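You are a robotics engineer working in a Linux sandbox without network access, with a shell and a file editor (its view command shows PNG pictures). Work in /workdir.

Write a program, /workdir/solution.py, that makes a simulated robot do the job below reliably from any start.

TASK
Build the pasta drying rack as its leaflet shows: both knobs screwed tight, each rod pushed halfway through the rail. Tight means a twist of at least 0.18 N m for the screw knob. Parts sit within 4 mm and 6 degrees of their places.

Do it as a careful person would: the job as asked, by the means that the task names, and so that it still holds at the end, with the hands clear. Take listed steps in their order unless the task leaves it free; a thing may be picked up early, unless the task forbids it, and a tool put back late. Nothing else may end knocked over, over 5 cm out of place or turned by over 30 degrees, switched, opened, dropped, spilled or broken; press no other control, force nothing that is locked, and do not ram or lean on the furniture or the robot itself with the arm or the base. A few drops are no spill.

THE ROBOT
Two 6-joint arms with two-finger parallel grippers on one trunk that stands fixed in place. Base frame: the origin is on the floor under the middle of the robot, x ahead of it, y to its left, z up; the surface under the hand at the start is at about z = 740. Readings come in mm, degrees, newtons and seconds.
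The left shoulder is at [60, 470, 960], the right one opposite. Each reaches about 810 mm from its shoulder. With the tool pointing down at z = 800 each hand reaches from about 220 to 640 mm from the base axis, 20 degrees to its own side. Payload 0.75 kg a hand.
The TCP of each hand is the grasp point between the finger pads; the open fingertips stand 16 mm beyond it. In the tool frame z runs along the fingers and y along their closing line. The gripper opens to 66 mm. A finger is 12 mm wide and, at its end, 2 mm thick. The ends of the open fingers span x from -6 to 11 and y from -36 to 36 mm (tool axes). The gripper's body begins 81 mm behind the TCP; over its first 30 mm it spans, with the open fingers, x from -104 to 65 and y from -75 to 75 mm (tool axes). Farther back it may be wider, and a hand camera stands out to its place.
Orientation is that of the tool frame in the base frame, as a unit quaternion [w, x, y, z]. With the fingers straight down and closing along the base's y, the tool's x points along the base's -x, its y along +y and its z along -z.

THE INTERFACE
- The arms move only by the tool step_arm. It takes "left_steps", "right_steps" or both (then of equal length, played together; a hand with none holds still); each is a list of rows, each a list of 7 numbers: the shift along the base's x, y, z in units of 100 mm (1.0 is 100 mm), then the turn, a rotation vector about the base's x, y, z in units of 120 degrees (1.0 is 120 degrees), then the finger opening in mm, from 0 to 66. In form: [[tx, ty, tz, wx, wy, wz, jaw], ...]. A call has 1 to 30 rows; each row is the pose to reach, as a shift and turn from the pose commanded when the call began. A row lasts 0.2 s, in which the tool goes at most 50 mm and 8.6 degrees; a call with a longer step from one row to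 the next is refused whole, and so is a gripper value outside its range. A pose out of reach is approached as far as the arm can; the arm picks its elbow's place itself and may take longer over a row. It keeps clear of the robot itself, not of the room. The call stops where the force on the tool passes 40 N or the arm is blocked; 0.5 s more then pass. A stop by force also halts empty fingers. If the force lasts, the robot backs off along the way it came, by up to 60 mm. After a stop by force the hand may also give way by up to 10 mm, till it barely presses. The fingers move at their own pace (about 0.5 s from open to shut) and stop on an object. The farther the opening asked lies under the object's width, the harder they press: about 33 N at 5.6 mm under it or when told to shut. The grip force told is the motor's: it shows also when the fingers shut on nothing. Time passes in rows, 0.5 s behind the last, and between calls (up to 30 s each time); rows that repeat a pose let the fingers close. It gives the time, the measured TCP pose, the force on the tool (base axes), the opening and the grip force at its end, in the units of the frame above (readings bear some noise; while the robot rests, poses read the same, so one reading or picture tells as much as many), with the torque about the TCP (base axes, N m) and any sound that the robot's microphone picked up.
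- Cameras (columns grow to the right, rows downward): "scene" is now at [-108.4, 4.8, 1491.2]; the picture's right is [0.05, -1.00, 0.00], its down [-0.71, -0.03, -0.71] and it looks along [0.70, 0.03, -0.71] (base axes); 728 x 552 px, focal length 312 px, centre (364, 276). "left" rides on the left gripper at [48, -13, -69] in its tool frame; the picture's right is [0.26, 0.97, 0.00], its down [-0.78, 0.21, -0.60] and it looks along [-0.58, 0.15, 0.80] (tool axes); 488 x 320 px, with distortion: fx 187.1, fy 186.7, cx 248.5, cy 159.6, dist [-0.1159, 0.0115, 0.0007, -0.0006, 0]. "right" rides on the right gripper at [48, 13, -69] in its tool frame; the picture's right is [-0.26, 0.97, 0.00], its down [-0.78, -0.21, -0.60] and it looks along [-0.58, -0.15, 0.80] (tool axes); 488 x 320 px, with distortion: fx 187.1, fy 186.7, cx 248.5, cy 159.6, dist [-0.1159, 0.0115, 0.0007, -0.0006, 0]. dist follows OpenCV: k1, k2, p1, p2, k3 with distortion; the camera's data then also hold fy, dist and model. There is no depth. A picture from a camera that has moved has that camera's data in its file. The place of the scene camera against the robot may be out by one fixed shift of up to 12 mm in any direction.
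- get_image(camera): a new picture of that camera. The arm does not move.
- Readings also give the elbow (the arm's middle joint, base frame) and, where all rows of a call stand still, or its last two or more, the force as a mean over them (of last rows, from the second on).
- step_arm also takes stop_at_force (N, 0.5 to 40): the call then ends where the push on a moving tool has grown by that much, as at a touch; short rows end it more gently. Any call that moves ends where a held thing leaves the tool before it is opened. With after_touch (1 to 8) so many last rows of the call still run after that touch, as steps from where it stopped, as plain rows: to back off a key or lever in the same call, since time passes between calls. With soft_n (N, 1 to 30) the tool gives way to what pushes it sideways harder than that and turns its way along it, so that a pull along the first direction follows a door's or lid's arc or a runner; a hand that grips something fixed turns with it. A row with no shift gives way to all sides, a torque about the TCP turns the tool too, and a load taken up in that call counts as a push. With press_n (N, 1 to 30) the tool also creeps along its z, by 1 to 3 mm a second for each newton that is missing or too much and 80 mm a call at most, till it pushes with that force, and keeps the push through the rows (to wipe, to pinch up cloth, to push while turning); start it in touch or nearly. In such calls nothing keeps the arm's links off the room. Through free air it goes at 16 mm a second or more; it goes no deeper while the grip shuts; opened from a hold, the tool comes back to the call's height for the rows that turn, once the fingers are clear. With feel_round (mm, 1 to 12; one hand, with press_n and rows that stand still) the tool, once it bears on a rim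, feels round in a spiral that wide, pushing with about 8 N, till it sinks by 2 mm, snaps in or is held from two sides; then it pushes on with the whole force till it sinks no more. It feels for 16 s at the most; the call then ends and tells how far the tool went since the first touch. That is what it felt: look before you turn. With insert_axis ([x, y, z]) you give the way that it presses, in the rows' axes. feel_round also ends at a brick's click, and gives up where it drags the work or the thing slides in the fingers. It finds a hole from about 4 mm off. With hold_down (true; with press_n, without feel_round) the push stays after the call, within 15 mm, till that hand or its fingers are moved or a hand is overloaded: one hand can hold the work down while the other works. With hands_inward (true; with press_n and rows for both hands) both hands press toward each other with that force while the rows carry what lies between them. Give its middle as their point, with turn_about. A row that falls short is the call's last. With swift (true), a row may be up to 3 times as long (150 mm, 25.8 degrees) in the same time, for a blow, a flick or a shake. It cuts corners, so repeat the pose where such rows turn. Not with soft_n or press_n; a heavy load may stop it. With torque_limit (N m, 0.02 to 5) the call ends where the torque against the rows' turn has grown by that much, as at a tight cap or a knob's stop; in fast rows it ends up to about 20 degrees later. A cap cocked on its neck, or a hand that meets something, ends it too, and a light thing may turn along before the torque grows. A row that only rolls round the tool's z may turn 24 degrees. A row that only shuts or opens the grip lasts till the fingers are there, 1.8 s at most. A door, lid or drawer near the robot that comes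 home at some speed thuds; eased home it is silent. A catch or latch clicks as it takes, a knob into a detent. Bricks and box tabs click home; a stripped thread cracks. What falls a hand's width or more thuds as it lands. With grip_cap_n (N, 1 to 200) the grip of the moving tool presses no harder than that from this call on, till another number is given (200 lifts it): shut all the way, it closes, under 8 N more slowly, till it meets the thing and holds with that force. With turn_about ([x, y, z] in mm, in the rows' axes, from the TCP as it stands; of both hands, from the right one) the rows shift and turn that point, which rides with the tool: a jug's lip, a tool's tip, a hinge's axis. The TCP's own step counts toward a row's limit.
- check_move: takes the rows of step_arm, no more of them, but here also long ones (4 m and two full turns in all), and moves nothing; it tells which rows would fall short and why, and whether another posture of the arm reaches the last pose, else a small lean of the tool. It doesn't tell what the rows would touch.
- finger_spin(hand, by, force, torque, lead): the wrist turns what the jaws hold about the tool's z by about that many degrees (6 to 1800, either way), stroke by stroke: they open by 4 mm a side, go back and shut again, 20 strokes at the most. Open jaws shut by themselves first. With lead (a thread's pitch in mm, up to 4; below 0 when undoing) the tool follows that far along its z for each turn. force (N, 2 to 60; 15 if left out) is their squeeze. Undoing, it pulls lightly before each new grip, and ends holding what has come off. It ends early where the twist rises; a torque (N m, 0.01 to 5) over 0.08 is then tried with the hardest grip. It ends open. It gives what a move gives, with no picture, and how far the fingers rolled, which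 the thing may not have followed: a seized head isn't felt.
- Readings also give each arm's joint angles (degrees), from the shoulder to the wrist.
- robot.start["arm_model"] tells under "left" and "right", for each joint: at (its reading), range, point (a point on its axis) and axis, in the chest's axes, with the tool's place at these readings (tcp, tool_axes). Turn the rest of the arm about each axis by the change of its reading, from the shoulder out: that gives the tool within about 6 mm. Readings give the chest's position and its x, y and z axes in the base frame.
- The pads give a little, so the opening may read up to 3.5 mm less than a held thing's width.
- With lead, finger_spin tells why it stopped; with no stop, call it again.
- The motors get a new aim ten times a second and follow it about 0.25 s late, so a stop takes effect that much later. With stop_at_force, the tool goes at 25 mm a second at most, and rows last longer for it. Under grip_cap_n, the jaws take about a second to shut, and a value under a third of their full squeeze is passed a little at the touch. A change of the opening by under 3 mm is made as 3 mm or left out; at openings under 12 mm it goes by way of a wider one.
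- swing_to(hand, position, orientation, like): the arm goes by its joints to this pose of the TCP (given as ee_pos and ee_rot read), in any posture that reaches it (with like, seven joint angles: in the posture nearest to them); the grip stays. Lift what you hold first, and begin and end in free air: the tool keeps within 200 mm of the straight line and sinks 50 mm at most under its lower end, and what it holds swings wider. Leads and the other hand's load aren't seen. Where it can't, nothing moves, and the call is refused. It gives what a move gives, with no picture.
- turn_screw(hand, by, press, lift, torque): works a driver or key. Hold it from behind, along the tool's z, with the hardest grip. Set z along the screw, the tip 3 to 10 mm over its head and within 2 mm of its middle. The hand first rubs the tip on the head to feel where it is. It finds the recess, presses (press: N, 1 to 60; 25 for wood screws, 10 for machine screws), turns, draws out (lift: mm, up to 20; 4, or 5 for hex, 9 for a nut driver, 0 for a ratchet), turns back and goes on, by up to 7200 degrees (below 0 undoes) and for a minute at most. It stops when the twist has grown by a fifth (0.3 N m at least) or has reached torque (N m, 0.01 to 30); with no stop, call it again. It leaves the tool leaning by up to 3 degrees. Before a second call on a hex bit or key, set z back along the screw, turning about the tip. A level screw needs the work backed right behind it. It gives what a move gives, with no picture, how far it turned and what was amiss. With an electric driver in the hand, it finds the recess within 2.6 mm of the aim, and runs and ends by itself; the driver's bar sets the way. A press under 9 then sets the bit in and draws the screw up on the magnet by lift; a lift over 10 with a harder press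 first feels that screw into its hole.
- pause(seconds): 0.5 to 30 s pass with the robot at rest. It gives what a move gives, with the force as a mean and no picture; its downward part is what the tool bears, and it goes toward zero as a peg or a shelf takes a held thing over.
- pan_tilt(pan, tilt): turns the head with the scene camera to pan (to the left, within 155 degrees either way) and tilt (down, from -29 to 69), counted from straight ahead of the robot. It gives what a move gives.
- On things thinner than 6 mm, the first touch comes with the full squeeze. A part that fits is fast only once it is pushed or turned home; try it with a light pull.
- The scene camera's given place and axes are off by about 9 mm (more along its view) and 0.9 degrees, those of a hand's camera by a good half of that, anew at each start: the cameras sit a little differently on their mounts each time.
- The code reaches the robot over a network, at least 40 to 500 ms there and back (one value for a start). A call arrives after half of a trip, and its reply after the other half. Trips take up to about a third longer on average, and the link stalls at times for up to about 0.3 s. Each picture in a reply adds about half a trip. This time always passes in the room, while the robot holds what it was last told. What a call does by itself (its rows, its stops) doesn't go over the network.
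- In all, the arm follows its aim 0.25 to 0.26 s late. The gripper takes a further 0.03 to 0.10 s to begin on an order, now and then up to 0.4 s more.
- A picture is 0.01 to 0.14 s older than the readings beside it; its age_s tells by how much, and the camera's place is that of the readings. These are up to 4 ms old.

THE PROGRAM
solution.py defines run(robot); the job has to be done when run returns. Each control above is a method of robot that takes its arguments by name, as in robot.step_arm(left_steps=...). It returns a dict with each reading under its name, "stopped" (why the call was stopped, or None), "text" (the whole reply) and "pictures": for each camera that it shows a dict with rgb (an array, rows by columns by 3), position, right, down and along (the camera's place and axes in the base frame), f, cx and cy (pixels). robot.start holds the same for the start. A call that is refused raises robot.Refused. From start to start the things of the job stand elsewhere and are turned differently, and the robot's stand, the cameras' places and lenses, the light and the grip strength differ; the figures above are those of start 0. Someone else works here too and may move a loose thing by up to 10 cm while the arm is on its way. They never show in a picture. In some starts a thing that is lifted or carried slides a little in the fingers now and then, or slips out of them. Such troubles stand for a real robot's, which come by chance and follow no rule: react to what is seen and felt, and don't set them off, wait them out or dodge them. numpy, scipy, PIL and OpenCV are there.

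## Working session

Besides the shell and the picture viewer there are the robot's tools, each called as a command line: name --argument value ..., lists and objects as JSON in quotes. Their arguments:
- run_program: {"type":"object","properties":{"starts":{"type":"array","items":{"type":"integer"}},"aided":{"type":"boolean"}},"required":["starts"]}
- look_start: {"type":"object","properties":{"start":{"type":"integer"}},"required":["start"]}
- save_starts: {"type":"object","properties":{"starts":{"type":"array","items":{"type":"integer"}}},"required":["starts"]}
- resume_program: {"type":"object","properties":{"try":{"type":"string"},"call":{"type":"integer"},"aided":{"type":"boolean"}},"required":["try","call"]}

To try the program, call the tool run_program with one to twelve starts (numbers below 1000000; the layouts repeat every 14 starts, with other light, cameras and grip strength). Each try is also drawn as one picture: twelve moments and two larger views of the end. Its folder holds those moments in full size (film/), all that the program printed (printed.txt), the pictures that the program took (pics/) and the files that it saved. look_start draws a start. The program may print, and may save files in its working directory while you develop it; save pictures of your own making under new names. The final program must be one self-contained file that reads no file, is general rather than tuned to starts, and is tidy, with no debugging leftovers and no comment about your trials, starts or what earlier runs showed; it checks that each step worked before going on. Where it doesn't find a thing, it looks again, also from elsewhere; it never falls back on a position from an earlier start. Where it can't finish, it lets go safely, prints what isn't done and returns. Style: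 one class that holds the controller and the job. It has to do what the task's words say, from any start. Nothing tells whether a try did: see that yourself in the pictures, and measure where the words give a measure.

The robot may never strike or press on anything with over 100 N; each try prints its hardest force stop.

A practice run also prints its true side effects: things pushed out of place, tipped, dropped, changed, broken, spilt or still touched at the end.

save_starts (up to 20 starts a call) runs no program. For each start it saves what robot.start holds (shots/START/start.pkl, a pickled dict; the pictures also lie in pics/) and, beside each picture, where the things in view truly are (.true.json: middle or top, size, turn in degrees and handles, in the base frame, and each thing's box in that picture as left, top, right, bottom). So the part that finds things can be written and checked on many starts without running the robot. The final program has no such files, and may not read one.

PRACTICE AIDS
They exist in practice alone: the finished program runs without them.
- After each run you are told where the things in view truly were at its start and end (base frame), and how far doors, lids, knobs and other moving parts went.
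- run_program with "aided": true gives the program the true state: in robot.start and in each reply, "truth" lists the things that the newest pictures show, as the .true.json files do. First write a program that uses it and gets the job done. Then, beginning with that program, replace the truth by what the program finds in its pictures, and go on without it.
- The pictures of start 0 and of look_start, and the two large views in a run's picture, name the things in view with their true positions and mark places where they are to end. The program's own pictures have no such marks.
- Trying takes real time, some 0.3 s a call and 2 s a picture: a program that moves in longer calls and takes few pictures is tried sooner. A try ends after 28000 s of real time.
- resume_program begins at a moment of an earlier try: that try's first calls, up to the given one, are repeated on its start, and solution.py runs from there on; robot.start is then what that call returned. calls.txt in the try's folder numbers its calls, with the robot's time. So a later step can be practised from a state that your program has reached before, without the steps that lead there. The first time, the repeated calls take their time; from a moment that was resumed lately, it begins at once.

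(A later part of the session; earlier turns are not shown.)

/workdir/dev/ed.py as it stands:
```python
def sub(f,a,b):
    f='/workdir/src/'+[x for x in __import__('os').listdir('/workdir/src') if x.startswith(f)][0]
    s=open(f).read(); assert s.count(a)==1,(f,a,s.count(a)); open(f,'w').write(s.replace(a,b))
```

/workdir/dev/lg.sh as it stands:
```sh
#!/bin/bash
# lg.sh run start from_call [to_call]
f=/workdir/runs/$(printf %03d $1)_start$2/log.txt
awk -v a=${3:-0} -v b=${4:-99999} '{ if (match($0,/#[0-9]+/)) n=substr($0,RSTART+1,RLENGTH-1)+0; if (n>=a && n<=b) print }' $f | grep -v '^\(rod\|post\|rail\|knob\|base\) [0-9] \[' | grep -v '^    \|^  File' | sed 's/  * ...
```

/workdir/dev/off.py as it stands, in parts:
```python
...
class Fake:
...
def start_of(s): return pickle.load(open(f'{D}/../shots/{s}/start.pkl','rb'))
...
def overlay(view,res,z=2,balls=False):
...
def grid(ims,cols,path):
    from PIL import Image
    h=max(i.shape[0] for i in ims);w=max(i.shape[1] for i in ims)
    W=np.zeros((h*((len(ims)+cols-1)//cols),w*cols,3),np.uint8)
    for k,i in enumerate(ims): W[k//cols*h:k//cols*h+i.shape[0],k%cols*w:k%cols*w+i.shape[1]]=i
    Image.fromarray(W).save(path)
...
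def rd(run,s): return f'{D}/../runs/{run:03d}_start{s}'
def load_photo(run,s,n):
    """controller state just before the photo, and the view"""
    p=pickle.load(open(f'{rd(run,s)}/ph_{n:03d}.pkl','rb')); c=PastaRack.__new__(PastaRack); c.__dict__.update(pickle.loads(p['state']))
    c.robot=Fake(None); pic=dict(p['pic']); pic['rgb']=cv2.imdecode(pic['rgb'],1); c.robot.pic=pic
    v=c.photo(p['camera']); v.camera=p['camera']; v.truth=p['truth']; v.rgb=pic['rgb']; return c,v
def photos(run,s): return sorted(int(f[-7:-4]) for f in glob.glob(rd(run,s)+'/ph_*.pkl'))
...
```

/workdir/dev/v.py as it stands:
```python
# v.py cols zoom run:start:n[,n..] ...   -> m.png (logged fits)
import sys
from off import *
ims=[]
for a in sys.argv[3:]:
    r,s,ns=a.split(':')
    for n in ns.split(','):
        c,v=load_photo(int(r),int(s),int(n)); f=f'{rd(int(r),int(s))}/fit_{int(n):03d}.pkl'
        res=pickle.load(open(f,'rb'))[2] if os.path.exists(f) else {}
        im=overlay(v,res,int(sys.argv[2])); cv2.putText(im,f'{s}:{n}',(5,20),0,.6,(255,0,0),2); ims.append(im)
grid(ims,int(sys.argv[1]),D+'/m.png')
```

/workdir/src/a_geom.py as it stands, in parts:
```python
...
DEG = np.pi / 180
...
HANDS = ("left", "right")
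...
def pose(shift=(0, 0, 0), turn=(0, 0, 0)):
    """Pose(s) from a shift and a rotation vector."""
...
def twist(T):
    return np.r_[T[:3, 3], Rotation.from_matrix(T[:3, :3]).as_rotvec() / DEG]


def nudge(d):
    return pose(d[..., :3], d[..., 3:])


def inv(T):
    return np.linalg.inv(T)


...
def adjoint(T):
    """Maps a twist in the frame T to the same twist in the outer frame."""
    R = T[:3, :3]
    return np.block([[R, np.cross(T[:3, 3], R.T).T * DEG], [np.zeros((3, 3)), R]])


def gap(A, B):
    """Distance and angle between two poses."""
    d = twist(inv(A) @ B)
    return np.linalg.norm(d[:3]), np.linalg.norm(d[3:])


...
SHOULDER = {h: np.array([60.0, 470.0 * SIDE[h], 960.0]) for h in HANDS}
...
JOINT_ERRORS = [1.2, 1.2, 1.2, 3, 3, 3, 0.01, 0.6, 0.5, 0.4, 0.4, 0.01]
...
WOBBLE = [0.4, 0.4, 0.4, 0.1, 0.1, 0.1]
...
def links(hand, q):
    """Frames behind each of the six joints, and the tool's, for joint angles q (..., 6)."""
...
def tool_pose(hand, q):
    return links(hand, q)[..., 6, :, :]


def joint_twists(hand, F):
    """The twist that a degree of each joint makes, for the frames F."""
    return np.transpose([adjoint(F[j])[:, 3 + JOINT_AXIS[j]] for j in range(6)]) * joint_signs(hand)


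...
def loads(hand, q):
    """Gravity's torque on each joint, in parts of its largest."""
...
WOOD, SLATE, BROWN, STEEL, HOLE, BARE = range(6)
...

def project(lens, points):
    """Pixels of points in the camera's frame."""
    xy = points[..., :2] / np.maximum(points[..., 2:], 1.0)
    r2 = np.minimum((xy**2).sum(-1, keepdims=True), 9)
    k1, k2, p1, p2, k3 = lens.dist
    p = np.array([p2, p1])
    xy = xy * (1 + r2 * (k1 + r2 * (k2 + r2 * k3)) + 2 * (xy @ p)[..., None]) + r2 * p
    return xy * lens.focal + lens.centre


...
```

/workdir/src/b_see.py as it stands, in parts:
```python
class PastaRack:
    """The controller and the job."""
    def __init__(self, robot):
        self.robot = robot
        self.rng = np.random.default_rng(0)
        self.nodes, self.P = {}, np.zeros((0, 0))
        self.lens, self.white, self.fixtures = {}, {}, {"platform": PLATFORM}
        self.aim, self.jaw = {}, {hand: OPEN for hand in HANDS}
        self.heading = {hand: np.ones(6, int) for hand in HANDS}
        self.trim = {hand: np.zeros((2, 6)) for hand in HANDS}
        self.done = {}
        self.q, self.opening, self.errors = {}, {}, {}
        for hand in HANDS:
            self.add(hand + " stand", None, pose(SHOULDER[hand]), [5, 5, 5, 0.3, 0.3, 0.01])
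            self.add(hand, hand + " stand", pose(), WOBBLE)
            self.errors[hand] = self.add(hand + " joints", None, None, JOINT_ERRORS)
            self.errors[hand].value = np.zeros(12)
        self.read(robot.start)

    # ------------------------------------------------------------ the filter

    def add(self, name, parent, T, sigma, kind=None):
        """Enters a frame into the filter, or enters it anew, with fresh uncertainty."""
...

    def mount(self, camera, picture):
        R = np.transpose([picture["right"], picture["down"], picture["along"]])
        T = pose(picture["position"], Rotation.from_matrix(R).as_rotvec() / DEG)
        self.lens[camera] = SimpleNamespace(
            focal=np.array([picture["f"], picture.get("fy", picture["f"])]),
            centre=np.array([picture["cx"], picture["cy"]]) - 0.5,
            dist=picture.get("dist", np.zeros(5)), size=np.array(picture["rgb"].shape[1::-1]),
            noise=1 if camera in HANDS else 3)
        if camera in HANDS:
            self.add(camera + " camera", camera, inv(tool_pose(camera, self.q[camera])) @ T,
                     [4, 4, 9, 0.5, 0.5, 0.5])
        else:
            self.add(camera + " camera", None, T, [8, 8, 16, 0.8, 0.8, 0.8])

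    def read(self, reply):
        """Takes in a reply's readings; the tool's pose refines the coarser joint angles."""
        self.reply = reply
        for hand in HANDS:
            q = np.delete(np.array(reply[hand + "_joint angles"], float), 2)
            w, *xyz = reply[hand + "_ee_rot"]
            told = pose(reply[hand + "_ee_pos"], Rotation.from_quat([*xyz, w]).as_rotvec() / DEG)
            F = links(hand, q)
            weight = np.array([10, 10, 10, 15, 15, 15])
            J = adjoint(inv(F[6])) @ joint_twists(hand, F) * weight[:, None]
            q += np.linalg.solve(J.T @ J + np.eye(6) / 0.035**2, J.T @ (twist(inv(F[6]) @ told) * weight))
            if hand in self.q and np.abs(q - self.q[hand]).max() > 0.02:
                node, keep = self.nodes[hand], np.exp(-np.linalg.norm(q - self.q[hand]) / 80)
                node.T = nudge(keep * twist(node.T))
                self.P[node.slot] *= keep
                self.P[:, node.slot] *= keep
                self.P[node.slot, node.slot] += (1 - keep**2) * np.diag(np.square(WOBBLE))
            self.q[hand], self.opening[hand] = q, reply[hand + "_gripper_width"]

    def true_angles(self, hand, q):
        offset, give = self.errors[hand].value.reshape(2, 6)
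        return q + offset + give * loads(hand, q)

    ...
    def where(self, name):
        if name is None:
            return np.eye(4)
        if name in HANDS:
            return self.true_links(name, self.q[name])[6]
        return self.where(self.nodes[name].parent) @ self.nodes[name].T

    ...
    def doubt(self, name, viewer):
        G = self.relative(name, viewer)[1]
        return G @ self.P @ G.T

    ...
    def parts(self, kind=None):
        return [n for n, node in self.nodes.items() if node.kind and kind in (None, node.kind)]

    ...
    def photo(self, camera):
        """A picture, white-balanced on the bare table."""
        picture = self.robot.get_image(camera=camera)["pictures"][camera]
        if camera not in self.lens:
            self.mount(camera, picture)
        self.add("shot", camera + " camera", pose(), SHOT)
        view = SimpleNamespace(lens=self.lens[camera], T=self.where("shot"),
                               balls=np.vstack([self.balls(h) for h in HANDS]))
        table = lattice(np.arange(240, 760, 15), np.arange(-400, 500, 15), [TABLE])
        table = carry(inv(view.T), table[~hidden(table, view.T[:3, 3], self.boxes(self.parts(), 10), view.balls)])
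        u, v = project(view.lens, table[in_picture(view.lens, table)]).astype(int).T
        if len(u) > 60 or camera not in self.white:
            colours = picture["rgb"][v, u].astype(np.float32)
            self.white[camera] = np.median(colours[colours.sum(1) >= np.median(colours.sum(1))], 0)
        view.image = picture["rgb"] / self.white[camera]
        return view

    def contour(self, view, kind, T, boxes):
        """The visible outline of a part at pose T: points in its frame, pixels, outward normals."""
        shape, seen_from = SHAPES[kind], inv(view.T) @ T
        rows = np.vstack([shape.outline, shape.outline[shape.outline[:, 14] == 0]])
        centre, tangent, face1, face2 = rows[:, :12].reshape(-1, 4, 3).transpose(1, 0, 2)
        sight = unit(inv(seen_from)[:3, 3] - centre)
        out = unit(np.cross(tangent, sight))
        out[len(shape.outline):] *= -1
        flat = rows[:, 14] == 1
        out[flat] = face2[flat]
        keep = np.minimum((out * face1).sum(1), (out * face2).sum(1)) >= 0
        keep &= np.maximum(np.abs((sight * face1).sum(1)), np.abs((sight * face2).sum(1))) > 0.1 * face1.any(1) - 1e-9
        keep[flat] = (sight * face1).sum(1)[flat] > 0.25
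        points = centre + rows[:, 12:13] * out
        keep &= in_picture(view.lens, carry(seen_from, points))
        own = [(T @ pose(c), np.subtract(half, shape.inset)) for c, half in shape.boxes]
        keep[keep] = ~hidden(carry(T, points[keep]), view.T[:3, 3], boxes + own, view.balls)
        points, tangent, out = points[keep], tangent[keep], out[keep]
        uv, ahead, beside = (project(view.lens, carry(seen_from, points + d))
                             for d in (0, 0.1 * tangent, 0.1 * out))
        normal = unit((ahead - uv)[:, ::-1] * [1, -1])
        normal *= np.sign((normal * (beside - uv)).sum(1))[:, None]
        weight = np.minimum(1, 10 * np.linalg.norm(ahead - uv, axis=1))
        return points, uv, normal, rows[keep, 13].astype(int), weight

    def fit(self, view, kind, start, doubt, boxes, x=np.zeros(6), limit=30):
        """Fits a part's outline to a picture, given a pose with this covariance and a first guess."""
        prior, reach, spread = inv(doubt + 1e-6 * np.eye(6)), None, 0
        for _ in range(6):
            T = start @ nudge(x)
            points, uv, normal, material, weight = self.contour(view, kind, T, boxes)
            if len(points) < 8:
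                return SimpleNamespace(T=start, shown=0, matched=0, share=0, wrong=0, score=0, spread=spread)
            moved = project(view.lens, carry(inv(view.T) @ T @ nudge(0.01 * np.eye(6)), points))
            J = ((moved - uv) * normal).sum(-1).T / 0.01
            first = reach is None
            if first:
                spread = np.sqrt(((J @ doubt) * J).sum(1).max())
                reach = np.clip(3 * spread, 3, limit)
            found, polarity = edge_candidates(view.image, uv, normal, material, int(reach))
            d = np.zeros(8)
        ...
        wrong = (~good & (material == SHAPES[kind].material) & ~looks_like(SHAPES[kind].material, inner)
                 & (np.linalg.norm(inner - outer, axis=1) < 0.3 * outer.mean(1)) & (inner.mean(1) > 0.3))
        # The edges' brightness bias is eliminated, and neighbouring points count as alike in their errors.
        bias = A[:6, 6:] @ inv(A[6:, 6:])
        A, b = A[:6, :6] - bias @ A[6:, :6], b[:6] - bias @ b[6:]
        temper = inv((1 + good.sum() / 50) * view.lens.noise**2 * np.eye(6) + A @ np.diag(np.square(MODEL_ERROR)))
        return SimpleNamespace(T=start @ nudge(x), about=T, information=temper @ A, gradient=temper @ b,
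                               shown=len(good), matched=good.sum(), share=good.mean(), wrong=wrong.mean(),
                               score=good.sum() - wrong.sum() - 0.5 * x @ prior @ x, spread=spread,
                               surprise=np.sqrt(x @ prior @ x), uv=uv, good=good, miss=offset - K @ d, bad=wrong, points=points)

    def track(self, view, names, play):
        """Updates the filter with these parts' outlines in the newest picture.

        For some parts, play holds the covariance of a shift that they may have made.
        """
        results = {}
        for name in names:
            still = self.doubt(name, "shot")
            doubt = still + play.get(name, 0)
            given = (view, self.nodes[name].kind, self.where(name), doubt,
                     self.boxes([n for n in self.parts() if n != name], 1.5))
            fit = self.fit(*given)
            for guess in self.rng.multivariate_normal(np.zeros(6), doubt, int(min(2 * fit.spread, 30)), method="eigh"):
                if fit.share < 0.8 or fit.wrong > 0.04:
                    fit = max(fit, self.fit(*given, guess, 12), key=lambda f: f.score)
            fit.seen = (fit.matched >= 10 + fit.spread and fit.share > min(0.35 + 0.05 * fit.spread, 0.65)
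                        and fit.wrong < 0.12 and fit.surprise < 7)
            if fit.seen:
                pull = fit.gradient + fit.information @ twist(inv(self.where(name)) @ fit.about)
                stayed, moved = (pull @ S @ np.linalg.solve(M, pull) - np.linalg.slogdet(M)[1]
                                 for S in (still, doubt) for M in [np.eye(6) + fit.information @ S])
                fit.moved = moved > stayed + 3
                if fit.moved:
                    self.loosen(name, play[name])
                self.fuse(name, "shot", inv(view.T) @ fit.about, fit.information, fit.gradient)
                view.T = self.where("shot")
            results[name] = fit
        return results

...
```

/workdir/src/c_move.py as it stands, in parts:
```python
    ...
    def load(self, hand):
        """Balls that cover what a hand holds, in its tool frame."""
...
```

```bash
cd /workdir; dev/lg.sh 12 0 69 | grep -v drive | cut -c1-160; dev/lg.sh 12 5 56 | cut -c1-160;  dev/lg.sh 12 8 125 | cut -c1-160; cd dev; python3 v.py 3 1 12:5:66,68 12:8:135,138 12:0:138,142
```

```text
 #69 look right dcam [0 0 -0.2 0 0 0] rail1:41/45 post2:49/49 post1:37/54(1.9mm,0.8d)
== CHECKPOINT insert base 1 call 69 t=108.7
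 #72 look right dcam [0 0 0 0 0 -0] post1:44/53
 #75 look right dcam [0 0 0 0 0 -0] post1:45/53
 #76 look left dcam [-0.4 -0.4 0.3 0.1 0 0.1] base1:111/151 rail1:50/86 post2:100/108 post1:55/64
 offset [-0.6 1.2 35.6 0.2 0.3 0.4] sd [0.34, 0.88, 0.41, 0.29, 0.13, 0.68]
 #78 look right dcam [0 0 0 0 0 0] post1:44/53
 #79 look left dcam [0.2 0 0.1 0 0 0.1] base1:106/147 rail1:55/88 post2:98/108 post1:55/66
 offset [1.7 1.2 26 0.2 -0.3 -0.2] sd [0.27, 0.76, 0.36, 0.27, 0.12, 0.59]
 #81 look right dcam [0 0.1 0 0 0 -0] post1:43/53
 #82 look left dcam [0.4 0.1 0.1 0 -0.1 -0] base1:99/144 rail1:81/86 post2:97/108 post1:42/52
 offset [0.4 -0.5 19.8 0.1 -0.1 -0.1] sd [0.24, 0.71, 0.34, 0.25, 0.11, 0.54]
 #84 look right dcam [-0.1 -0.3 0.1 0 0 -0] post1:45/52
 #85 look left dcam [0.2 0.1 0 0 -0.1 0] base1:102/142 rail1:82/86 post2:98/108 post1:42/48
 offset [0.2 -2.1 -0.3 -0.2 0.2 -0.1] sd [0.24, 0.68, 0.32, 0.23, 0.11, 0.51]
 #90 look right dcam [0 0 0 0 0 -0] base1:12/12 post1:62/71
 #91 look left dcam [0.2 0.2 0 -0.1 -0.1 -0] base1:100/140 rail1:82/86 post2:99/108 post1:54/59
 final [0.4 -1.9 -0.1 -0.9 0.1 -0.3]
== CHECKPOINT set_post call 91 t=133.0
== CHECKPOINT fetch call 91 t=133.0
 #93 look right dcam [-0.2 -0.2 0.1 0 0 -0] rail1:43/43 post2:78/80
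 #95 look right dcam [0.1 0.4 0 0 0 0] rail1:38/38 post2:71/71
 #101 look right dcam [0 -0.1 -0.1 0 0 0] rail1:29/31 post2:48/53
== CHECKPOINT insert base 1 call 101 t=144.6
 #103 look right dcam [0 0.1 0 0 0 -0] rail1:43/44 post2:46/53
 #106 look right dcam [0 -0.1 -0.1 0 0 0] rail1:42/44 post2:45/53
 #107 look left dcam [-0.2 0.2 0.1 -0.1 0.1 -0] base1:62/79 rail1:84/124 post2:97/98(1.0mm,0.5d)
 offset [-0.7 -1.6 38.9 -0.4 0.4 0.3] sd [0.47, 0.32, 0.33, 0.13, 0.14, 0.7]
 #109 look right dcam [0 0 0 0 0 -0] rail1:42/43 post2:46/53
 #110 look left dcam [-0.1 0 0 0 0 -0] base1:56/72 rail1:82/124 post2:89/98
 offset [-0.6 -1.1 26.5 -0.3 0.2 0] sd [0.43, 0.25, 0.3, 0.11, 0.13, 0.62]
 #112 look right dcam [0 0 0 0 0 0] rail1:42/43 post2:43/53
 #113 look left dcam [0 0 0 0 0 -0] base1:57/71 rail1:78/124 post2:74/80
 offset [0.2 0 15.5 0 -0.1 -0] sd [0.42, 0.23, 0.29, 0.1, 0.13, 0.58]
 #115 look right dcam [0 0 0 0 0 0] rail1:42/44 post2:42/52
 #116 look left dcam [0 0 0 0 0 0] base1:57/72 rail1:81/124 post2:64/72
 offset [-0.7 0.9 0 0.3 -0.2 0.3] sd [0.42, 0.22, 0.28, 0.09, 0.12, 0.55]
 #121 look right dcam [0.1 0 0 0 0 0] base1:17/18 rail1:58/60 post2:65/73
 #122 look left dcam [0 -0.1 0 0 0 -0] base1:57/72 rail1:82/124 post2:78/82
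 final [-0.3 0.2 0 0 0.1 0.3]
== CHECKPOINT set_rail call 122 t=164.2
== CHECKPOINT fetch call 122 t=164.2
 #124 look right dcam [0 0.1 0 0 0 -0] rail1:73/74
 #126 look right dcam [0 -0.1 0.1 0 0 -0] rail1:73/74
 #132 look right dcam [0 0 0 0 0 0] rail1:56/56
== CHECKPOINT insert base 1 call 132 t=176.3
 #135 look right dcam [0.1 0 0 0 0 0] base1:20/20 rail1:49/56
 #138 look right dcam [0.1 0 0 0 0 0] base1:19/19 rail1:50/56
 #139 look left dcam [-0.4 -0.3 0 0 0 -0] base1:84/92 post2:78/80 rail1:56/71
 offset [1.1 -1.2 50.5 -0.2 -0.3 -0] sd [1.23, 0.43, 0.38, 0.63, 0.14, 0.12]
 #141 look right dcam [0 0 0 0 0 0] base1:18/18 rail1:48/56
 #142 look left dcam [0.1 -0.1 0.1 0 0 0] base1:84/92 post2:78/80 rail1:55/68
 offset [0.7 -1.2 41.1 0 -0.2 -0] sd [1.14, 0.4, 0.36, 0.58, 0.13, 0.11]
 #144 look right dcam [0 0 0 0 0 0] base1:17/17 rail1:59/65M(0.9mm,2.5d)
 #145 look left dcam [0.1 0 0 0 0 -0] base1:84/91 post2:71/73 rail1:58/68
 offset [-0.6 -0.7 29.5 0.2 2.6 0.2] sd [1.65, 0.42, 0.4, 1.02, 0.18, 0.14]
 #147 look right dcam [0 0 0 -0.1 0 0] base1:15/15 rail1:44/54
 #148 look left dcam [0.1 -0.1 0 0 0 -0] base1:82/91 post2:59/59 rail1:46/56
 offset [-0.3 0.5 0.4 0.2 0.2 0] sd [1.35, 0.36, 0.37, 0.83, 0.15, 0.11]
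 #153 look right dcam [0 0 0 0 0 -0] base1:36/64 rail1:45/63
 #154 look left dcam [0 0 0 0 0 0] base1:83/91 post2:60/60 rail1:54/70
 final [-0.8 0.8 0.5 0.4 -0.1 0]
== CHECKPOINT end call 154 t=203.0
 #56 drive right t=110.8 (1.0) at [284.5 -69.7 797.1] err [0.7 -1.1 -0.9] dq [-0.1 0.1 0.1 -0.2 0 0.2] F [-3.9, -6.6, 1.4] w 55.5 
 #57 drive right t=112.2 (1.4) at [284 -69.1 782.4] err [0.2 -0.5 0.4] dq [0 -0.3 0.4 -0.1 -0.4 0.1] F [0.9, 0.1, 2.1] w 55.5 
 #59 drive right t=115.8 (2.1) at [284.5 41.3 781.8] err [15.1 -8.2 0.2] dq [-1.3 0.1 -0.1 -1.3 0.6 -0.2] F [-0.9, -19.7, 0.4] w 34.6 
 #61 drive right t=118.2 (1.5) at [267.4 51.3 805.5] err [-1.6 1.9 2.5] dq [0.3 -0.1 -0.3 -0.1 0.2 0.4] F [-0.9, -0.8, -4.6] w 55.5 
 #62 drive right t=120.2 (2.0) at [266.8 52.7 858.5] err [-0.3 1 2.9] dq [0.1 -0.7 0.8 0 -0.9 0.2] F [4.7, 10.2, -2.3] w 55.5 
 #63 look scene dcam [0.6 -0.2 0.1 0 0 0] rail1:61/65 post1:75/107 post2:64/71 base1:78/90(1.9mm,0.3d)
 #64 look right dcam [0.1 0.2 0.2 0 0 -0] base1:66/90(1.0mm,0.2d)
== CHECKPOINT drag call 64 t=120.2
 #65 drive right t=126.1 (5.9) at [507.8 -94.4 857.3] err [-0.6 -1.1 -3.3] dq [-0.1 0.1 0.4 0.1 -0.2 -0.2] F [12.6, 9.5, -0.4] w 65.6 
 #66 look right dcam [1.6 0.3 -0.3 0.1 -0.1 0] post1:55/69(1.6mm,0.1d) post2:14/14(2.5mm,8.0d) base1:83/105(1.3mm,0.2d)
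 #67 drive right t=128.0 (1.9) at [512.9 -87.3 813.1] err [2.1 -0.7 -0.3] dq [-0.2 0.4 -0.7 0 0.4 0.1] F [-6.3, -5.6, 2.0] w 55.5 
 #68 look right dcam [0 0 0 0 0 -0] post1:38/41 base1:61/95!
Traceback (most recent call last):
<run_path>.Setback: the base 1 is not where it was

== CHECKPOINT end call 68 t=128.0
 #125 look left dcam [0.1 0.2 -0.1 0 0 -0] post1:54/62 rail1:46/58 base1:153/209
== CHECKPOINT set_post call 125 t=213.9
== CHECKPOINT fetch call 125 t=213.9
 #126 drive right t=221.2 (7.3) at [610.4 -194.2 924.4] err [1.6 0.1 1.3] dq [-0.2 0 -0.3 0.2 -0.2 -0.1] F [-10.0, -9.5, 0.8] w 65.9 
 #127 look right dcam [-0.2 -0.6 -0.3 0.1 -0.1 -0] rail1:47/47 post2:70/76
 #128 drive right t=222.9 (1.7) at [640.4 -215.5 892.7] err [1.4 -0.3 0.3] dq [-0.1 0.3 -0.8 0.4 0.3 -0.9] F [-12.1, -9.0, 0.5] w 49.9 
 #129 look right dcam [0.1 -0.3 -0.2 0 0 0.1] rail1:43/43 post2:62/72
 #130 drive right t=224.4 (1.5) at [649.2 -222.3 880.9] err [0.2 -0.1 -1.2] dq [0 0.2 -0.3 0.2 0.1 -0.4] F [-11.6, -7.0, 1.5] w 49.9 
 #131 drive right t=225.8 (1.4) at [658.3 -228.5 872.9] err [-0.8 0.7 1.1] dq [0.1 -0.2 0.2 0.1 0 -0] F [-8.6, -5.8, 2.1] w 49.9 
 #133 drive right t=228.2 (1.4) at [657.8 -229.1 881.5] err [-1.5 -0.3 -5.9] dq [0 0.5 -0.1 0.6 0.2 0.1] F [1.3, 0.8, -4.5] w 25.3 
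 #134 drive right t=229.9 (1.7) at [656.8 -229.4 913.2] err [-1 -0.3 -3.3] dq [0 0.2 0.1 0.3 0.2 -0.1] F [-0.5, 0.0, -5.9] w 25.3 
 #135 look right dcam [-0.1 -0.1 -0.2 0 0 -0] rail1:19/19 post2:43/58(5.1mm,2.1d)
== CHECKPOINT insert base 1 call 135 t=229.9
 #136 drive left t=233.3 (3.4) at [364.1 421.5 1182.6] err [1.8 -4.2 -0] dq [0.6 0.4 -0.3 0.1 -0.1 0.1] F [6.4, -1.9, 5.0] w 55.7 
 #137 drive right t=237.9 (4.6) at [387.6 149.9 942.4] err [-0.1 0.5 -0.6] dq [0.2 -0.1 0.2 -0.7 -0.5 0.6] F [-0.7, 0.2, 2.1] w 25.3 
 #138 look right dcam [0 0 0 0 0 -0] post2:34/58!
Traceback (most recent call last):
<run_path>.Setback: the post 2 has slipped

== CHECKPOINT end call 138 t=237.9
```

View /workdir/dev/m.png

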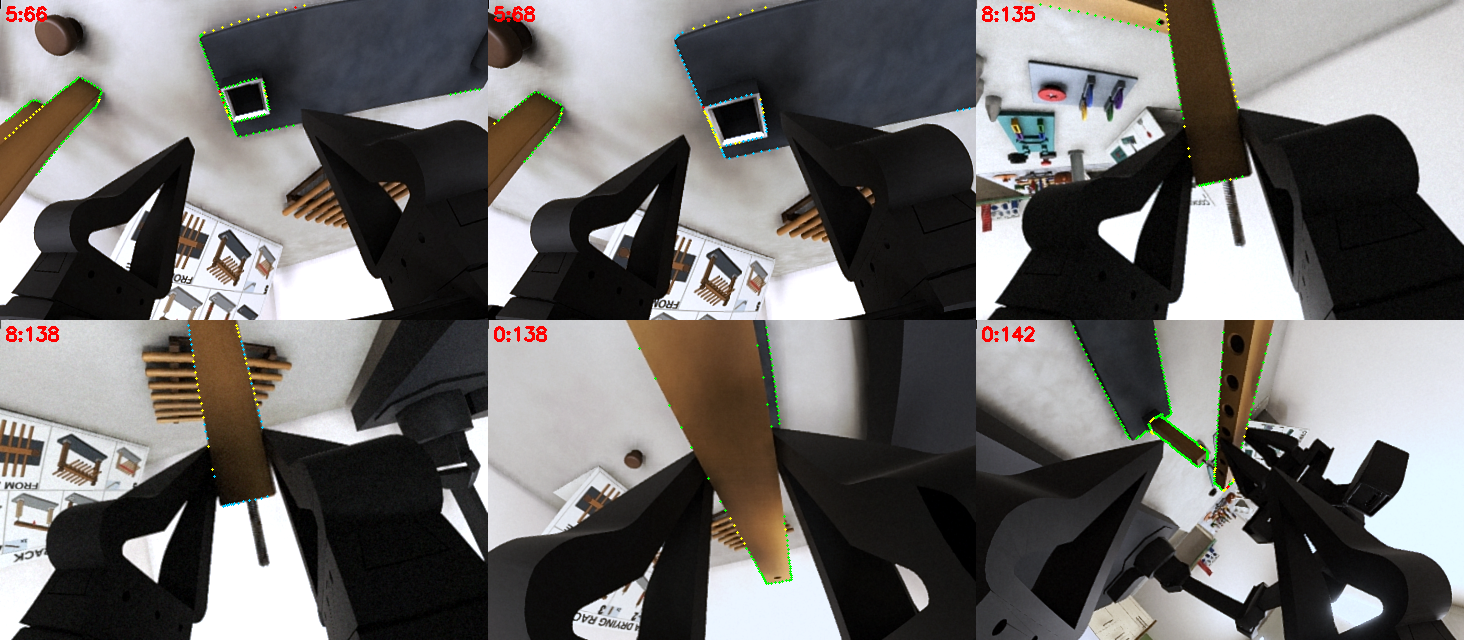

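```bash
cd /workdir/dev; cat > t24.py <<'EOF'
from off import *
ims=[]
for r,s,n in ((12,5,66),(12,5,68),(11,5,69)):
    c,v=load_photo(r,s,n); name='base 1'; T=c.where(name); D0=c.doubt(name,'shot')
    print('q',c.q['right'],'sd',np.sqrt(np.diag(D0)),'cam in base',(inv(T)@v.T)[:3,3])
    fits=[c.fit(v,'base',T,np.diag([9,9,9,1,1,1.]),[],g,12) for g in c.rng.normal(size=(30,6))*[2,2,2,.7,.7,.7]]
    f=max(fits,key=lambda f:f.matched); print(f.matched,f.shown,twist(inv(T)@f.T),'cam in base',(inv(f.T)@v.T)[:3,3], 'sd',np.sqrt(np.diag(inv(f.information+1e-4*np.eye(6)))))
    v.image=v.image**.5; ims.append(overlay(v,{0:f},4)[:700,500:1500])
    for t in v.truth:
        if 'base' in t['name']: print(t['centre'],t['yaw'],twist(T))
grid(ims[:2],2,'m.png')
EOF
python3 t24.py
```

```text
q [ 36.95  46.88  55.76   8.68  69.06 -18.6 ] sd [0.97 1.31 0.67 0.17 0.17 0.24] cam in base [-115.05   81.87  186.38]
90 110 [-1.16 -1.25 -3.93 -0.89 -0.14 -0.03] cam in base [-113.47   80.12  191.85] sd [0.24 0.51 1.12 0.41 0.31 0.22]
[400.0, -20.0, 760.0] -28.0 [400.45 -19.3  740.     0.     0.   152.35]
q [ 37.09  51.95  54.79   8.77  64.67 -18.31] sd [0.41 0.53 0.58 0.14 0.14 0.15] cam in base [-116.64   72.1   142.29]
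62 96 [-0.17 -1.48 -2.24 -0.08 -0.12  0.17] cam in base [-115.94   73.73  144.87] sd [0.22 0.51 0.74 0.29 0.26 0.22]
[400.0, -20.0, 760.0] -28.0 [399.17 -19.57 740.     0.01  -0.   152.17]
q [ 38.46  53.71  52.09   7.5   65.29 -11.69] sd [0.53 0.68 0.67 0.16 0.18 0.35] cam in base [112.9  -71.98 137.55]
66 97 [ 0.48  3.02 -4.43  0.02 -0.2   0.08] cam in base [112.81 -75.11 141.6 ] sd [0.23 0.44 0.73 0.29 0.31 0.2 ]
[408.0, 0.0, 760.0] -33.0 [406.13  -1.9  740.     0.02   0.02 -32.63]
```

View /workdir/dev/m.png

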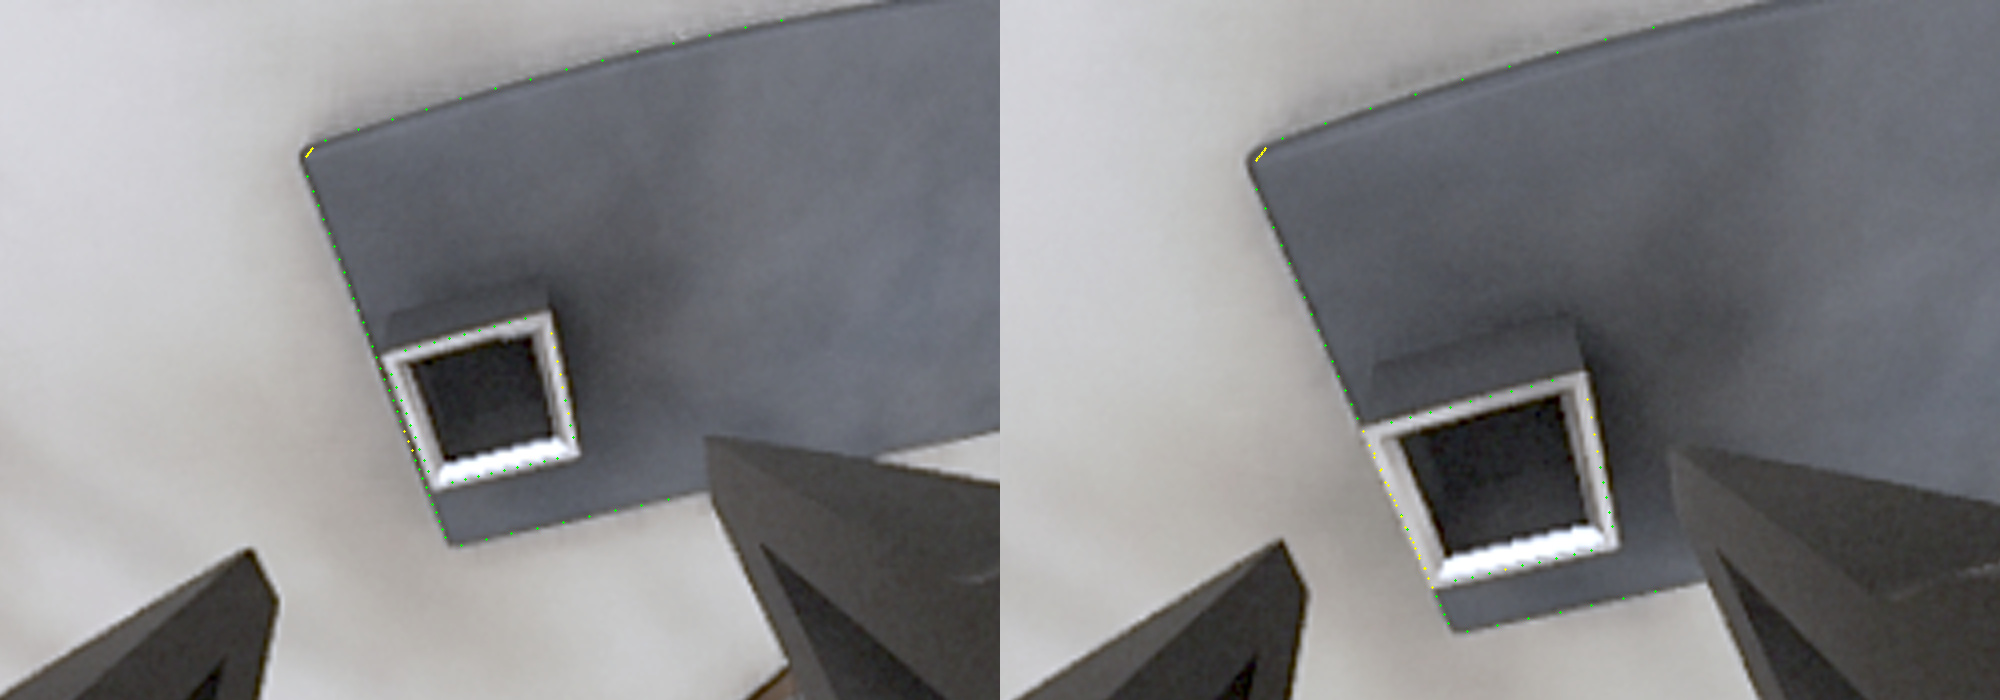

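```bash
cd /workdir/dev; cat > t25.py <<'EOF'
from off import *
import sys
out={}
for r,s in ((12,0),(12,8),(12,5),(12,2),(11,0),(11,8),(11,5),(11,2)):
    M=[]
    for n in photos(r,s):
        f=f'{rd(r,s)}/fit_{n:03d}.pkl'
        if not os.path.exists(f): continue
        Tv,balls,res=pickle.load(open(f,'rb')); c,v=load_photo(r,s,n)
        if v.camera=='scene': continue
        v.T=Tv
        for name,fit in res.items():
            kind=c.nodes[name].kind
            if kind not in('base','rail','post') or fit.matched<45 or c.nodes[name].parent is not None: continue
            boxes=c.boxes([k for k in c.parts() if k!=name],1.5)
            fits=[c.fit(v,kind,fit.T,np.diag([9,9,9,1,1,1.]),boxes,g,10) for g in c.rng.normal(size=(6,6))*[1.5,1.5,1.5,.5,.5,.5]]
            g=max(fits,key=lambda f:f.matched)
            if g.share<.65: continue
            M.append(dict(n=n,hand=v.camera,q=c.q[v.camera],heading=c.heading[v.camera].copy(),name=name,T=fit.T,rel=inv(v.T)@g.about,info=g.information,grad=g.gradient,mount=c.nodes[v.camera+' camera'].T,load=any(x.parent==v.camera and x.kind for x in c.nodes.values())))
    out[r,s]=M; print(r,s,len(M))
pickle.dump(out,open('meas.pkl','wb'))
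EOF
time python3 t25.py
cat > t26.py <<'EOF'
from off import *
from scipy.optimize import least_squares
data=pickle.load(open('meas.pkl','rb'))
def solve(M,extra,verbose=False):
    eps=[]
    for m in M:
        for k,(nm,T) in enumerate(eps):
            if nm==m['name'] and gap(T,m['T'])[0]<9 and gap(T,m['T'])[1]<4: m['ep']=k; break
        else: m['ep']=len(eps); eps.append((m['name'],m['T']))
    shots=sorted({m['n'] for m in M}); hand=M[0]['hand']; mount=M[0]['mount']
    qs=np.array([[m for m in M if m['n']==n][0]['q'] for n in shots]); hs=np.array([[m for m in M if m['n']==n][0]['heading'] for n in shots]); L=loads(hand,qs)
    F={'none':[], 'back':[2.*hs-1],'scale':[(qs-qs.mean(0))/60],'sin':[np.sin(qs*DEG),np.cos(qs*DEG)],'sin2':[np.sin(2*qs*DEG),np.cos(2*qs*DEG)],'load2':[L*np.abs(L)]}.get(extra,[])
    sig=np.r_[[5,5,5,.3,.3,.01],JOINT_ERRORS,[4,4,9,.5,.5,.5],np.full(6*len(F),.5),np.full(6,2. if extra=='links' else 1e-3),np.full(6,.5 if extra=='bend' else 1e-3)]
    na=len(sig); sig=np.r_[sig,np.tile([20,20,5],len(eps))]
    W=[]
    for m in M:
        m['meas']=m['rel']@nudge(np.linalg.solve(m['info']+1e-3*np.eye(6),m['grad'])); m['k']=shots.index(m['n'])
    def cams(x):
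        q=qs+x[6:12]+x[12:18]*L
        for i,f in enumerate(F): q=q+x[24+6*i:30+6*i]*f
        Fr=links(hand,q); T=Fr[:,6].copy(); l=x[na-12:na-6]; b=x[na-6:na]
        T[:,:3,3]+=Fr[:,1,:3,:3]@l[:3]+Fr[:,2,:3,:3]@l[3:]
        # bending of the stand in the arm's plane, forearm sag
        S=pose(SHOULDER[hand]-[0,0,130]); ax=Fr[:,0,:3,1]
        T=S@pose(0*ax,ax*(b[0]*L[:,1:2]))@inv(S)@T
        return pose(SHOULDER[hand])@nudge(x[:6])@pose(-SHOULDER[hand])@T@mount@nudge(x[18:24])
    wob=np.diag(np.square(WOBBLE))
    for m in M:
        A=adjoint(inv(m['meas'])@inv(mount)); C=inv(m['info']+1e-4*np.eye(6))+A@wob@A.T; m['W']=np.linalg.cholesky(inv(C)).T
    def res(z,raw=False):
        x=z*sig; C=cams(x); out=[]
        P=[pose([*(T[:2,3]+x[na+3*k:na+3*k+2]),752 if nm[0]=='r' else 740],(np.arctan2(T[1,0],T[0,0])/DEG+x[na+3*k+2])*Z) for k,(nm,T) in enumerate(eps)]
        for m in M: out.append(m['W']@twist(inv(m['meas'])@inv(C[m['k']])@P[m['ep']]))
        return np.array(out) if raw else np.r_[np.ravel(out),z]
    r=least_squares(res,np.zeros(len(sig)),max_nfev=4,loss='soft_l1',f_scale=2)
    e=res(r.x,True); x=r.x*sig
    return (e**2).sum()+(r.x**2).sum(),len(M),x,(e**2).sum(1)
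for key in [(12,0),(12,8),(12,5),(11,8)]:
    for hand in HANDS:
        M=[m for m in data[key] if m['hand']==hand]
        if len(M)<12: continue
        R={e:solve(M,e) for e in ('none','back','scale','sin','load2','links','bend')}
        print(key,hand,R['none'][1],' '.join(f'{e}:{r[0]:.0f}' for e,r in R.items()),'give',R['none'][2][12:18],'worst',[(M[k]['n'],M[k]['name'],int(R['none'][3][k])) for k in np.argsort(-R['none'][3])[:3]],flush=True)
EOF
time python3 t26.py
```

```text
12 0 73
12 8 48
12 5 23
12 2 20
11 0 62
11 8 15
11 5 33
11 2 26
(12, 0) left 45 none:2123 back:1904 scale:2060 sin:2003 load2:2122 links:2110 bend:2123 give [-0.    0.03  0.02  0.   -0.02  0.  ] worst [(23, 'base 1', 339), (11, 'base 1', 186), (122, 'rail 1', 178)]
(12, 0) right 28 none:772 back:912 scale:787 sin:796 load2:773 links:773 bend:768 give [ 0.   -0.03 -0.01 -0.01  0.    0.  ] worst [(15, 'base 1', 174), (46, 'base 1', 129), (63, 'rail 1', 48)]
(12, 8) left 30 none:2984 back:651 scale:2865 sin:3205 load2:3002 links:3083 bend:2984 give [-0.    0.   -0.    0.01 -0.01 -0.  ] worst [(87, 'base 1', 221), (98, 'base 1', 203), (25, 'post 2', 158)]
(12, 8) right 18 none:635 back:582 scale:634 sin:621 load2:637 links:634 bend:639 give [ 0.   -0.05 -0.02  0.    0.01 -0.  ] worst [(31, 'base 1', 111), (129, 'post 2', 66), (55, 'post 1', 53)]
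(12, 5) right 15 none:4720 back:4758 scale:4693 sin:4990 load2:4797 links:4751 bend:4754 give [-0.   -0.05 -0.01 -0.    0.   -0.  ] worst [(37, 'base 1', 1324), (35, 'base 1', 1137), (28, 'base 1', 486)]
real	0m26.591s
user	0m43.581s
sys	0m0.934s

real	0m12.376s
user	0m20.500s
sys	0m0.042s
```

```bash
cd /workdir/dev; python3 - <<'EOF'
s=open('t26.py').read()
s=s.replace("""    r=least_squares(res,np.zeros(len(sig)),max_nfev=4,loss='soft_l1',f_scale=2)
""","""    z=np.zeros(len(sig))
    for it in range(4):
        r0=res(z); J=np.transpose([(res(z+1e-3*d)-r0)/1e-3 for d in np.eye(len(z))]); z=z-np.linalg.lstsq(J,r0,rcond=None)[0]
    r=SimpleNamespace(x=z)
""")
open('t26.py','w').write(s)
EOF
time python3 t26.py
```

```text
(12, 0) left 45 none:44 back:42 scale:41 sin:41 load2:43 links:43 bend:44 give [-0.    0.04  0.12  0.16 -0.02  0.  ] worst [(76, 'rail 1', 3), (85, 'rail 1', 2), (82, 'rail 1', 2)]
(12, 0) right 28 none:33 back:31 scale:33 sin:32 load2:33 links:33 bend:33 give [-0.    0.1   0.16  0.1   0.12 -0.  ] worst [(63, 'post 2', 4), (30, 'post 1', 2), (46, 'post 2', 2)]
(12, 8) left 30 none:22 back:22 scale:22 sin:21 load2:22 links:22 bend:22 give [-0.    0.02 -0.16  0.04 -0.01 -0.  ] worst [(23, 'base 1', 2), (87, 'base 1', 1), (25, 'post 2', 1)]
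(12, 8) right 18 none:34 back:29 scale:33 sin:29 load2:34 links:32 bend:33 give [0.   0.12 0.03 0.02 0.02 0.  ] worst [(55, 'post 1', 10), (37, 'base 1', 3), (64, 'post 1', 1)]
(12, 5) right 15 none:47 back:44 scale:45 sin:44 load2:47 links:44 bend:47 give [-0.   -0.1  -0.03  0.07 -0.01  0.  ] worst [(66, 'base 1', 24), (54, 'base 1', 2), (52, 'base 1', 1)]
real	0m14.886s
user	0m23.395s
sys	0m0.063s
```

```bash
cd /workdir/dev; cat > t27.py <<'EOF'
from off import *
for r,s in ((12,5),(12,8),(12,0)):
    mount={}; row=[]
    for n in photos(r,s):
        p=pickle.load(open(f'{rd(r,s)}/ph_{n:03d}.pkl','rb')); st=pickle.loads(p['state']); h=p['camera']; pic=p['pic']
        if h=='scene': continue
        T=np.eye(4); T[:3,:3]=Rotation.from_matrix(np.transpose([pic['right'],pic['down'],pic['along']])).as_matrix(); T[:3,3]=pic['position']
        tool=tool_pose(h,st['q'][h]); mount.setdefault(h,inv(tool)@T)
        d=T[:3,3]-(tool@mount[h])[:3,3]; a=gap(T,tool@mount[h])[1]
        if np.linalg.norm(d)>.7 or a>.15: row.append(f'{n}{h[0]}:{d.round(1)} {a:.2f}')
    print(r,s,len(photos(r,s)),*row,sep='\n  ')
print({k:v for k,v in pic.items() if k!='rgb'})
EOF
python3 t27.py
```

```text
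12
  5
  24
  9l:[ 0.2 -0.   0.1] 0.24
  17r:[-0.2 -1.5 -0.9] 0.08
  23l:[ 0.  -0.1  1.3] 0.28
  28r:[-0.9  0.   0.1] 0.19
  30r:[-1.9 -0.5 -0.9] 0.08
  32r:[-1.7 -0.4 -1.4] 0.10
  52r:[-1.2 -0.6 -0.4] 0.17
  54r:[-1.4 -0.2 -0.1] 0.12
  64r:[-1.3 -0.2 -0.5] 0.13
12
  8
  44
  11l:[0.1 0.4 0.3] 0.19
  17r:[-0.6  0.5 -0.3] 0.18
  31r:[-0.4  0.5 -0.2] 0.25
  33r:[0.  0.4 0.1] 0.22
  37r:[ 1.   0.2 -0.1] 0.17
  39r:[ 0.9  0.1 -0.1] 0.18
  45r:[ 0.7  0.  -0.3] 0.11
  47r:[ 1.   0.3 -0.4] 0.17
  53r:[ 0.6  0.5 -0.3] 0.12
  66r:[0.8 0.6 0.1] 0.16
  72r:[ 0.9  0.5 -0.1] 0.13
  76l:[-0.4  0.   0.5] 0.05
  87l:[0.5 0.1 0.3] 0.15
  89l:[-0.1 -0.2  0. ] 0.16
  111l:[-0.4  0.6 -0. ] 0.09
  127r:[-0.7  0.2 -0.7] 0.06
  138r:[ 0.7 -0.3 -0.3] 0.06
12
  0
  64
  28r:[-1.7  0.1 -0.9] 0.14
  30r:[-1.2 -1.8 -1.2] 0.17
  32r:[-0.7 -0.2  0.3] 0.10
  35r:[0.2 0.7 0.1] 0.05
  59l:[ 0.5 -0.1  0.3] 0.15
  72r:[-0.8 -0.1  0. ] 0.17
  75r:[-0.7 -0.2  0. ] 0.12
  76l:[-0.3 -0.  -0.5] 0.15
  78r:[-0.9 -0.4  0.2] 0.14
  79l:[-0.2 -0.1 -0.5] 0.18
  81r:[-1.1 -0.2  0.1] 0.14
  84r:[-0.9 -0.4 -0. ] 0.14
  90r:[-1.1 -0.3  0.2] 0.10
  101r:[-0.8  0.   0.5] 0.09
  135r:[-0.8  0.3 -0.3] 0.09
  138r:[-0.8  0.1  0.1] 0.06
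  141r:[-0.9  0.4  0. ] 0.19
  144r:[-0.8  0.3 -0.1] 0.14
  153r:[-0.8  0.1 -0.1] 0.14
{'position': array([ 233.8,  192. , 1040.2]), 'right': array([0.69, 0.02, 0.73]), 'down': array([-0.69, -0.31,  0.66]), 'along': array([ 0.24, -0.95, -0.19]), 'f': 187.1, 'cx': 248.5, 'cy': 159.6, 'fy': 186.7, 'dist': array([-0.12,  0.01,  0.  , -0.  ,  0.  ]), 'model': 'radial', 'age_s': 0.027}
```

```bash
cd /workdir/dev; python3 -c "
import pickle
p=pickle.load(open('../runs/012_start0/ph_153.pkl','rb'))['pic']; print([p[k].tolist() for k in ('position','right','down','along')])
s=pickle.load(open('../shots/0/start.pkl','rb')); print(s['pictures'].keys(), s['pictures']['left']['right'].tolist(), s['left_ee_pos'], s['left_ee_rot'], s['left_joint angles'])"
python3 - <<'EOF'
from ed import sub
sub('b','''    def mount(self, camera, picture):
        R = np.transpose([picture["right"], picture["down"], picture["along"]])
        T = pose(picture["position"], Rotation.from_matrix(R).as_rotvec() / DEG)
        self.lens[camera]''','''    def mount(self, camera, picture):
        T = camera_pose(picture)
        self.lens[camera]''')
sub('b','''            self.add(camera + " camera", camera, inv(tool_pose(camera, self.q[camera])) @ T,
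                     [4, 4, 9, 0.5, 0.5, 0.5])
''','''            self.lens[camera].mount = inv(tool_pose(camera, self.q[camera])) @ T
            self.add(camera + " camera", camera, self.lens[camera].mount, [4, 4, 9, 0.5, 0.5, 0.5])
''')
sub('b','''        self.read(robot.start)
''','''        self.read(robot.start)
        for hand in HANDS:
            self.mount(hand, robot.start["pictures"][hand])
''')
s=open('../src/b_see.py').read()
a=s.index('    def read(self, reply):'); b=s.index('    def true_angles')
s=s[:a]+'''    def read(self, reply):
        self.reply = reply
        for hand in HANDS:
            w, *xyz = reply[hand + "_ee_rot"]
            told = pose(reply[hand + "_ee_pos"], Rotation.from_quat([*xyz, w]).as_rotvec() / DEG)
            self.locate(hand, np.delete(np.array(reply[hand + "_joint angles"], float), 2), 0.035, told)
            self.opening[hand] = reply[hand + "_gripper_width"]

    def locate(self, hand, q, sigma, told):
        """Takes in joint angles of some accuracy, refined by the tool's pose as it is told."""
        F = links(hand, q)
        weight = np.array([10, 10, 10, 15, 15, 15])
        J = adjoint(inv(F[6])) @ joint_twists(hand, F) * weight[:, None]
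        q = q + np.linalg.solve(J.T @ J + np.eye(6) / sigma**2, J.T @ (twist(inv(F[6]) @ told) * weight))
        node, keep = self.nodes[hand], np.exp(-np.linalg.norm(q - self.q.get(hand, q)) / 80)
        node.T = nudge(keep * twist(node.T))
        self.P[node.slot] *= keep
        self.P[:, node.slot] *= keep
        self.P[node.slot, node.slot] += (1 - keep**2) * np.diag(np.square(WOBBLE))
        self.q[hand] = q

'''+s[b:]
open('../src/b_see.py','w').write(s)
sub('b','''        if camera not in self.lens:
            self.mount(camera, picture)
''','''        if camera in HANDS:
            self.locate(camera, self.q[camera], 0.3, camera_pose(picture) @ inv(self.lens[camera].mount))
        elif camera not in self.lens:
            self.mount(camera, picture)
''')
sub('a','''def project(lens, points):''','''def camera_pose(picture):
    R = np.transpose([picture["right"], picture["down"], picture["along"]])
    return pose(picture["position"], Rotation.from_matrix(R).as_rotvec() / DEG)


def project(lens, points):''')
sub('b','''        keep &= np.maximum(np.abs((sight * face1).sum(1)), np.abs((sight * face2).sum(1))) > 0.1 * face1.any(1) - 1e-9
        keep[flat] = (sight * face1).sum(1)[flat] > 0.25
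''','''        facing = np.array([(sight * face1).sum(1), (sight * face2).sum(1)])
        keep &= (np.abs(facing).max(0) > 0.1) | ~face1.any(1)
        # Seen at a grazing angle, the slate mirrors the table.
        keep &= (facing.max(0) > 0.25) | (rows[:, 13] != SLATE)
        keep[flat] = facing[0, flat] > 0.25
''')
sub('b','''score=good.sum() - wrong.sum() - 0.5 * x @ prior @ x, spread=spread,''','''score=good.sum() - wrong.sum() - 0.5 * x @ prior @ x, spread=spread, shift=np.abs(J @ x).max(),''')
sub('b','wrong=0, score=0, spread=spread)','wrong=0, score=0, spread=spread, shift=0)')
sub('b','fit.matched >= 10 + fit.spread and fit.share > min(0.35 + 0.05 * fit.spread, 0.65)','fit.matched >= 10 + fit.shift / 2 and fit.share > min(0.35 + 0.03 * fit.shift, 0.65)')
EOF
python3 - <<'EOF'
from off import *
from scipy.spatial.transform import Rotation
for r,s in ((12,5),):
  st=start_of(s)
  for h in HANDS:
    c=PastaRack(Fake(st)); print(twist(c.lens[h].mount))
EOF
```

```text
[[335.0, -62.0, 1041.3], [-0.9413, 0.3375, 0.0058], [0.2448, 0.671, 0.6999], [0.2323, 0.6602, -0.7142]]
dict_keys(['scene', 'right', 'left']) [-0.2537, 0.9673, 0.0054] [424.0, 422.4, 1045.1] [-0.005, 0.001, 1.0, 0.001] [7.5, 1.9, 0.0, 90.5, -0.1, 88.3, 7.4]
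[ 48.11 -12.9  -69.56 -31.12 -23.98  72.31]
[ 48.63  12.33 -68.35 -25.61 -33.43 100.64]
```

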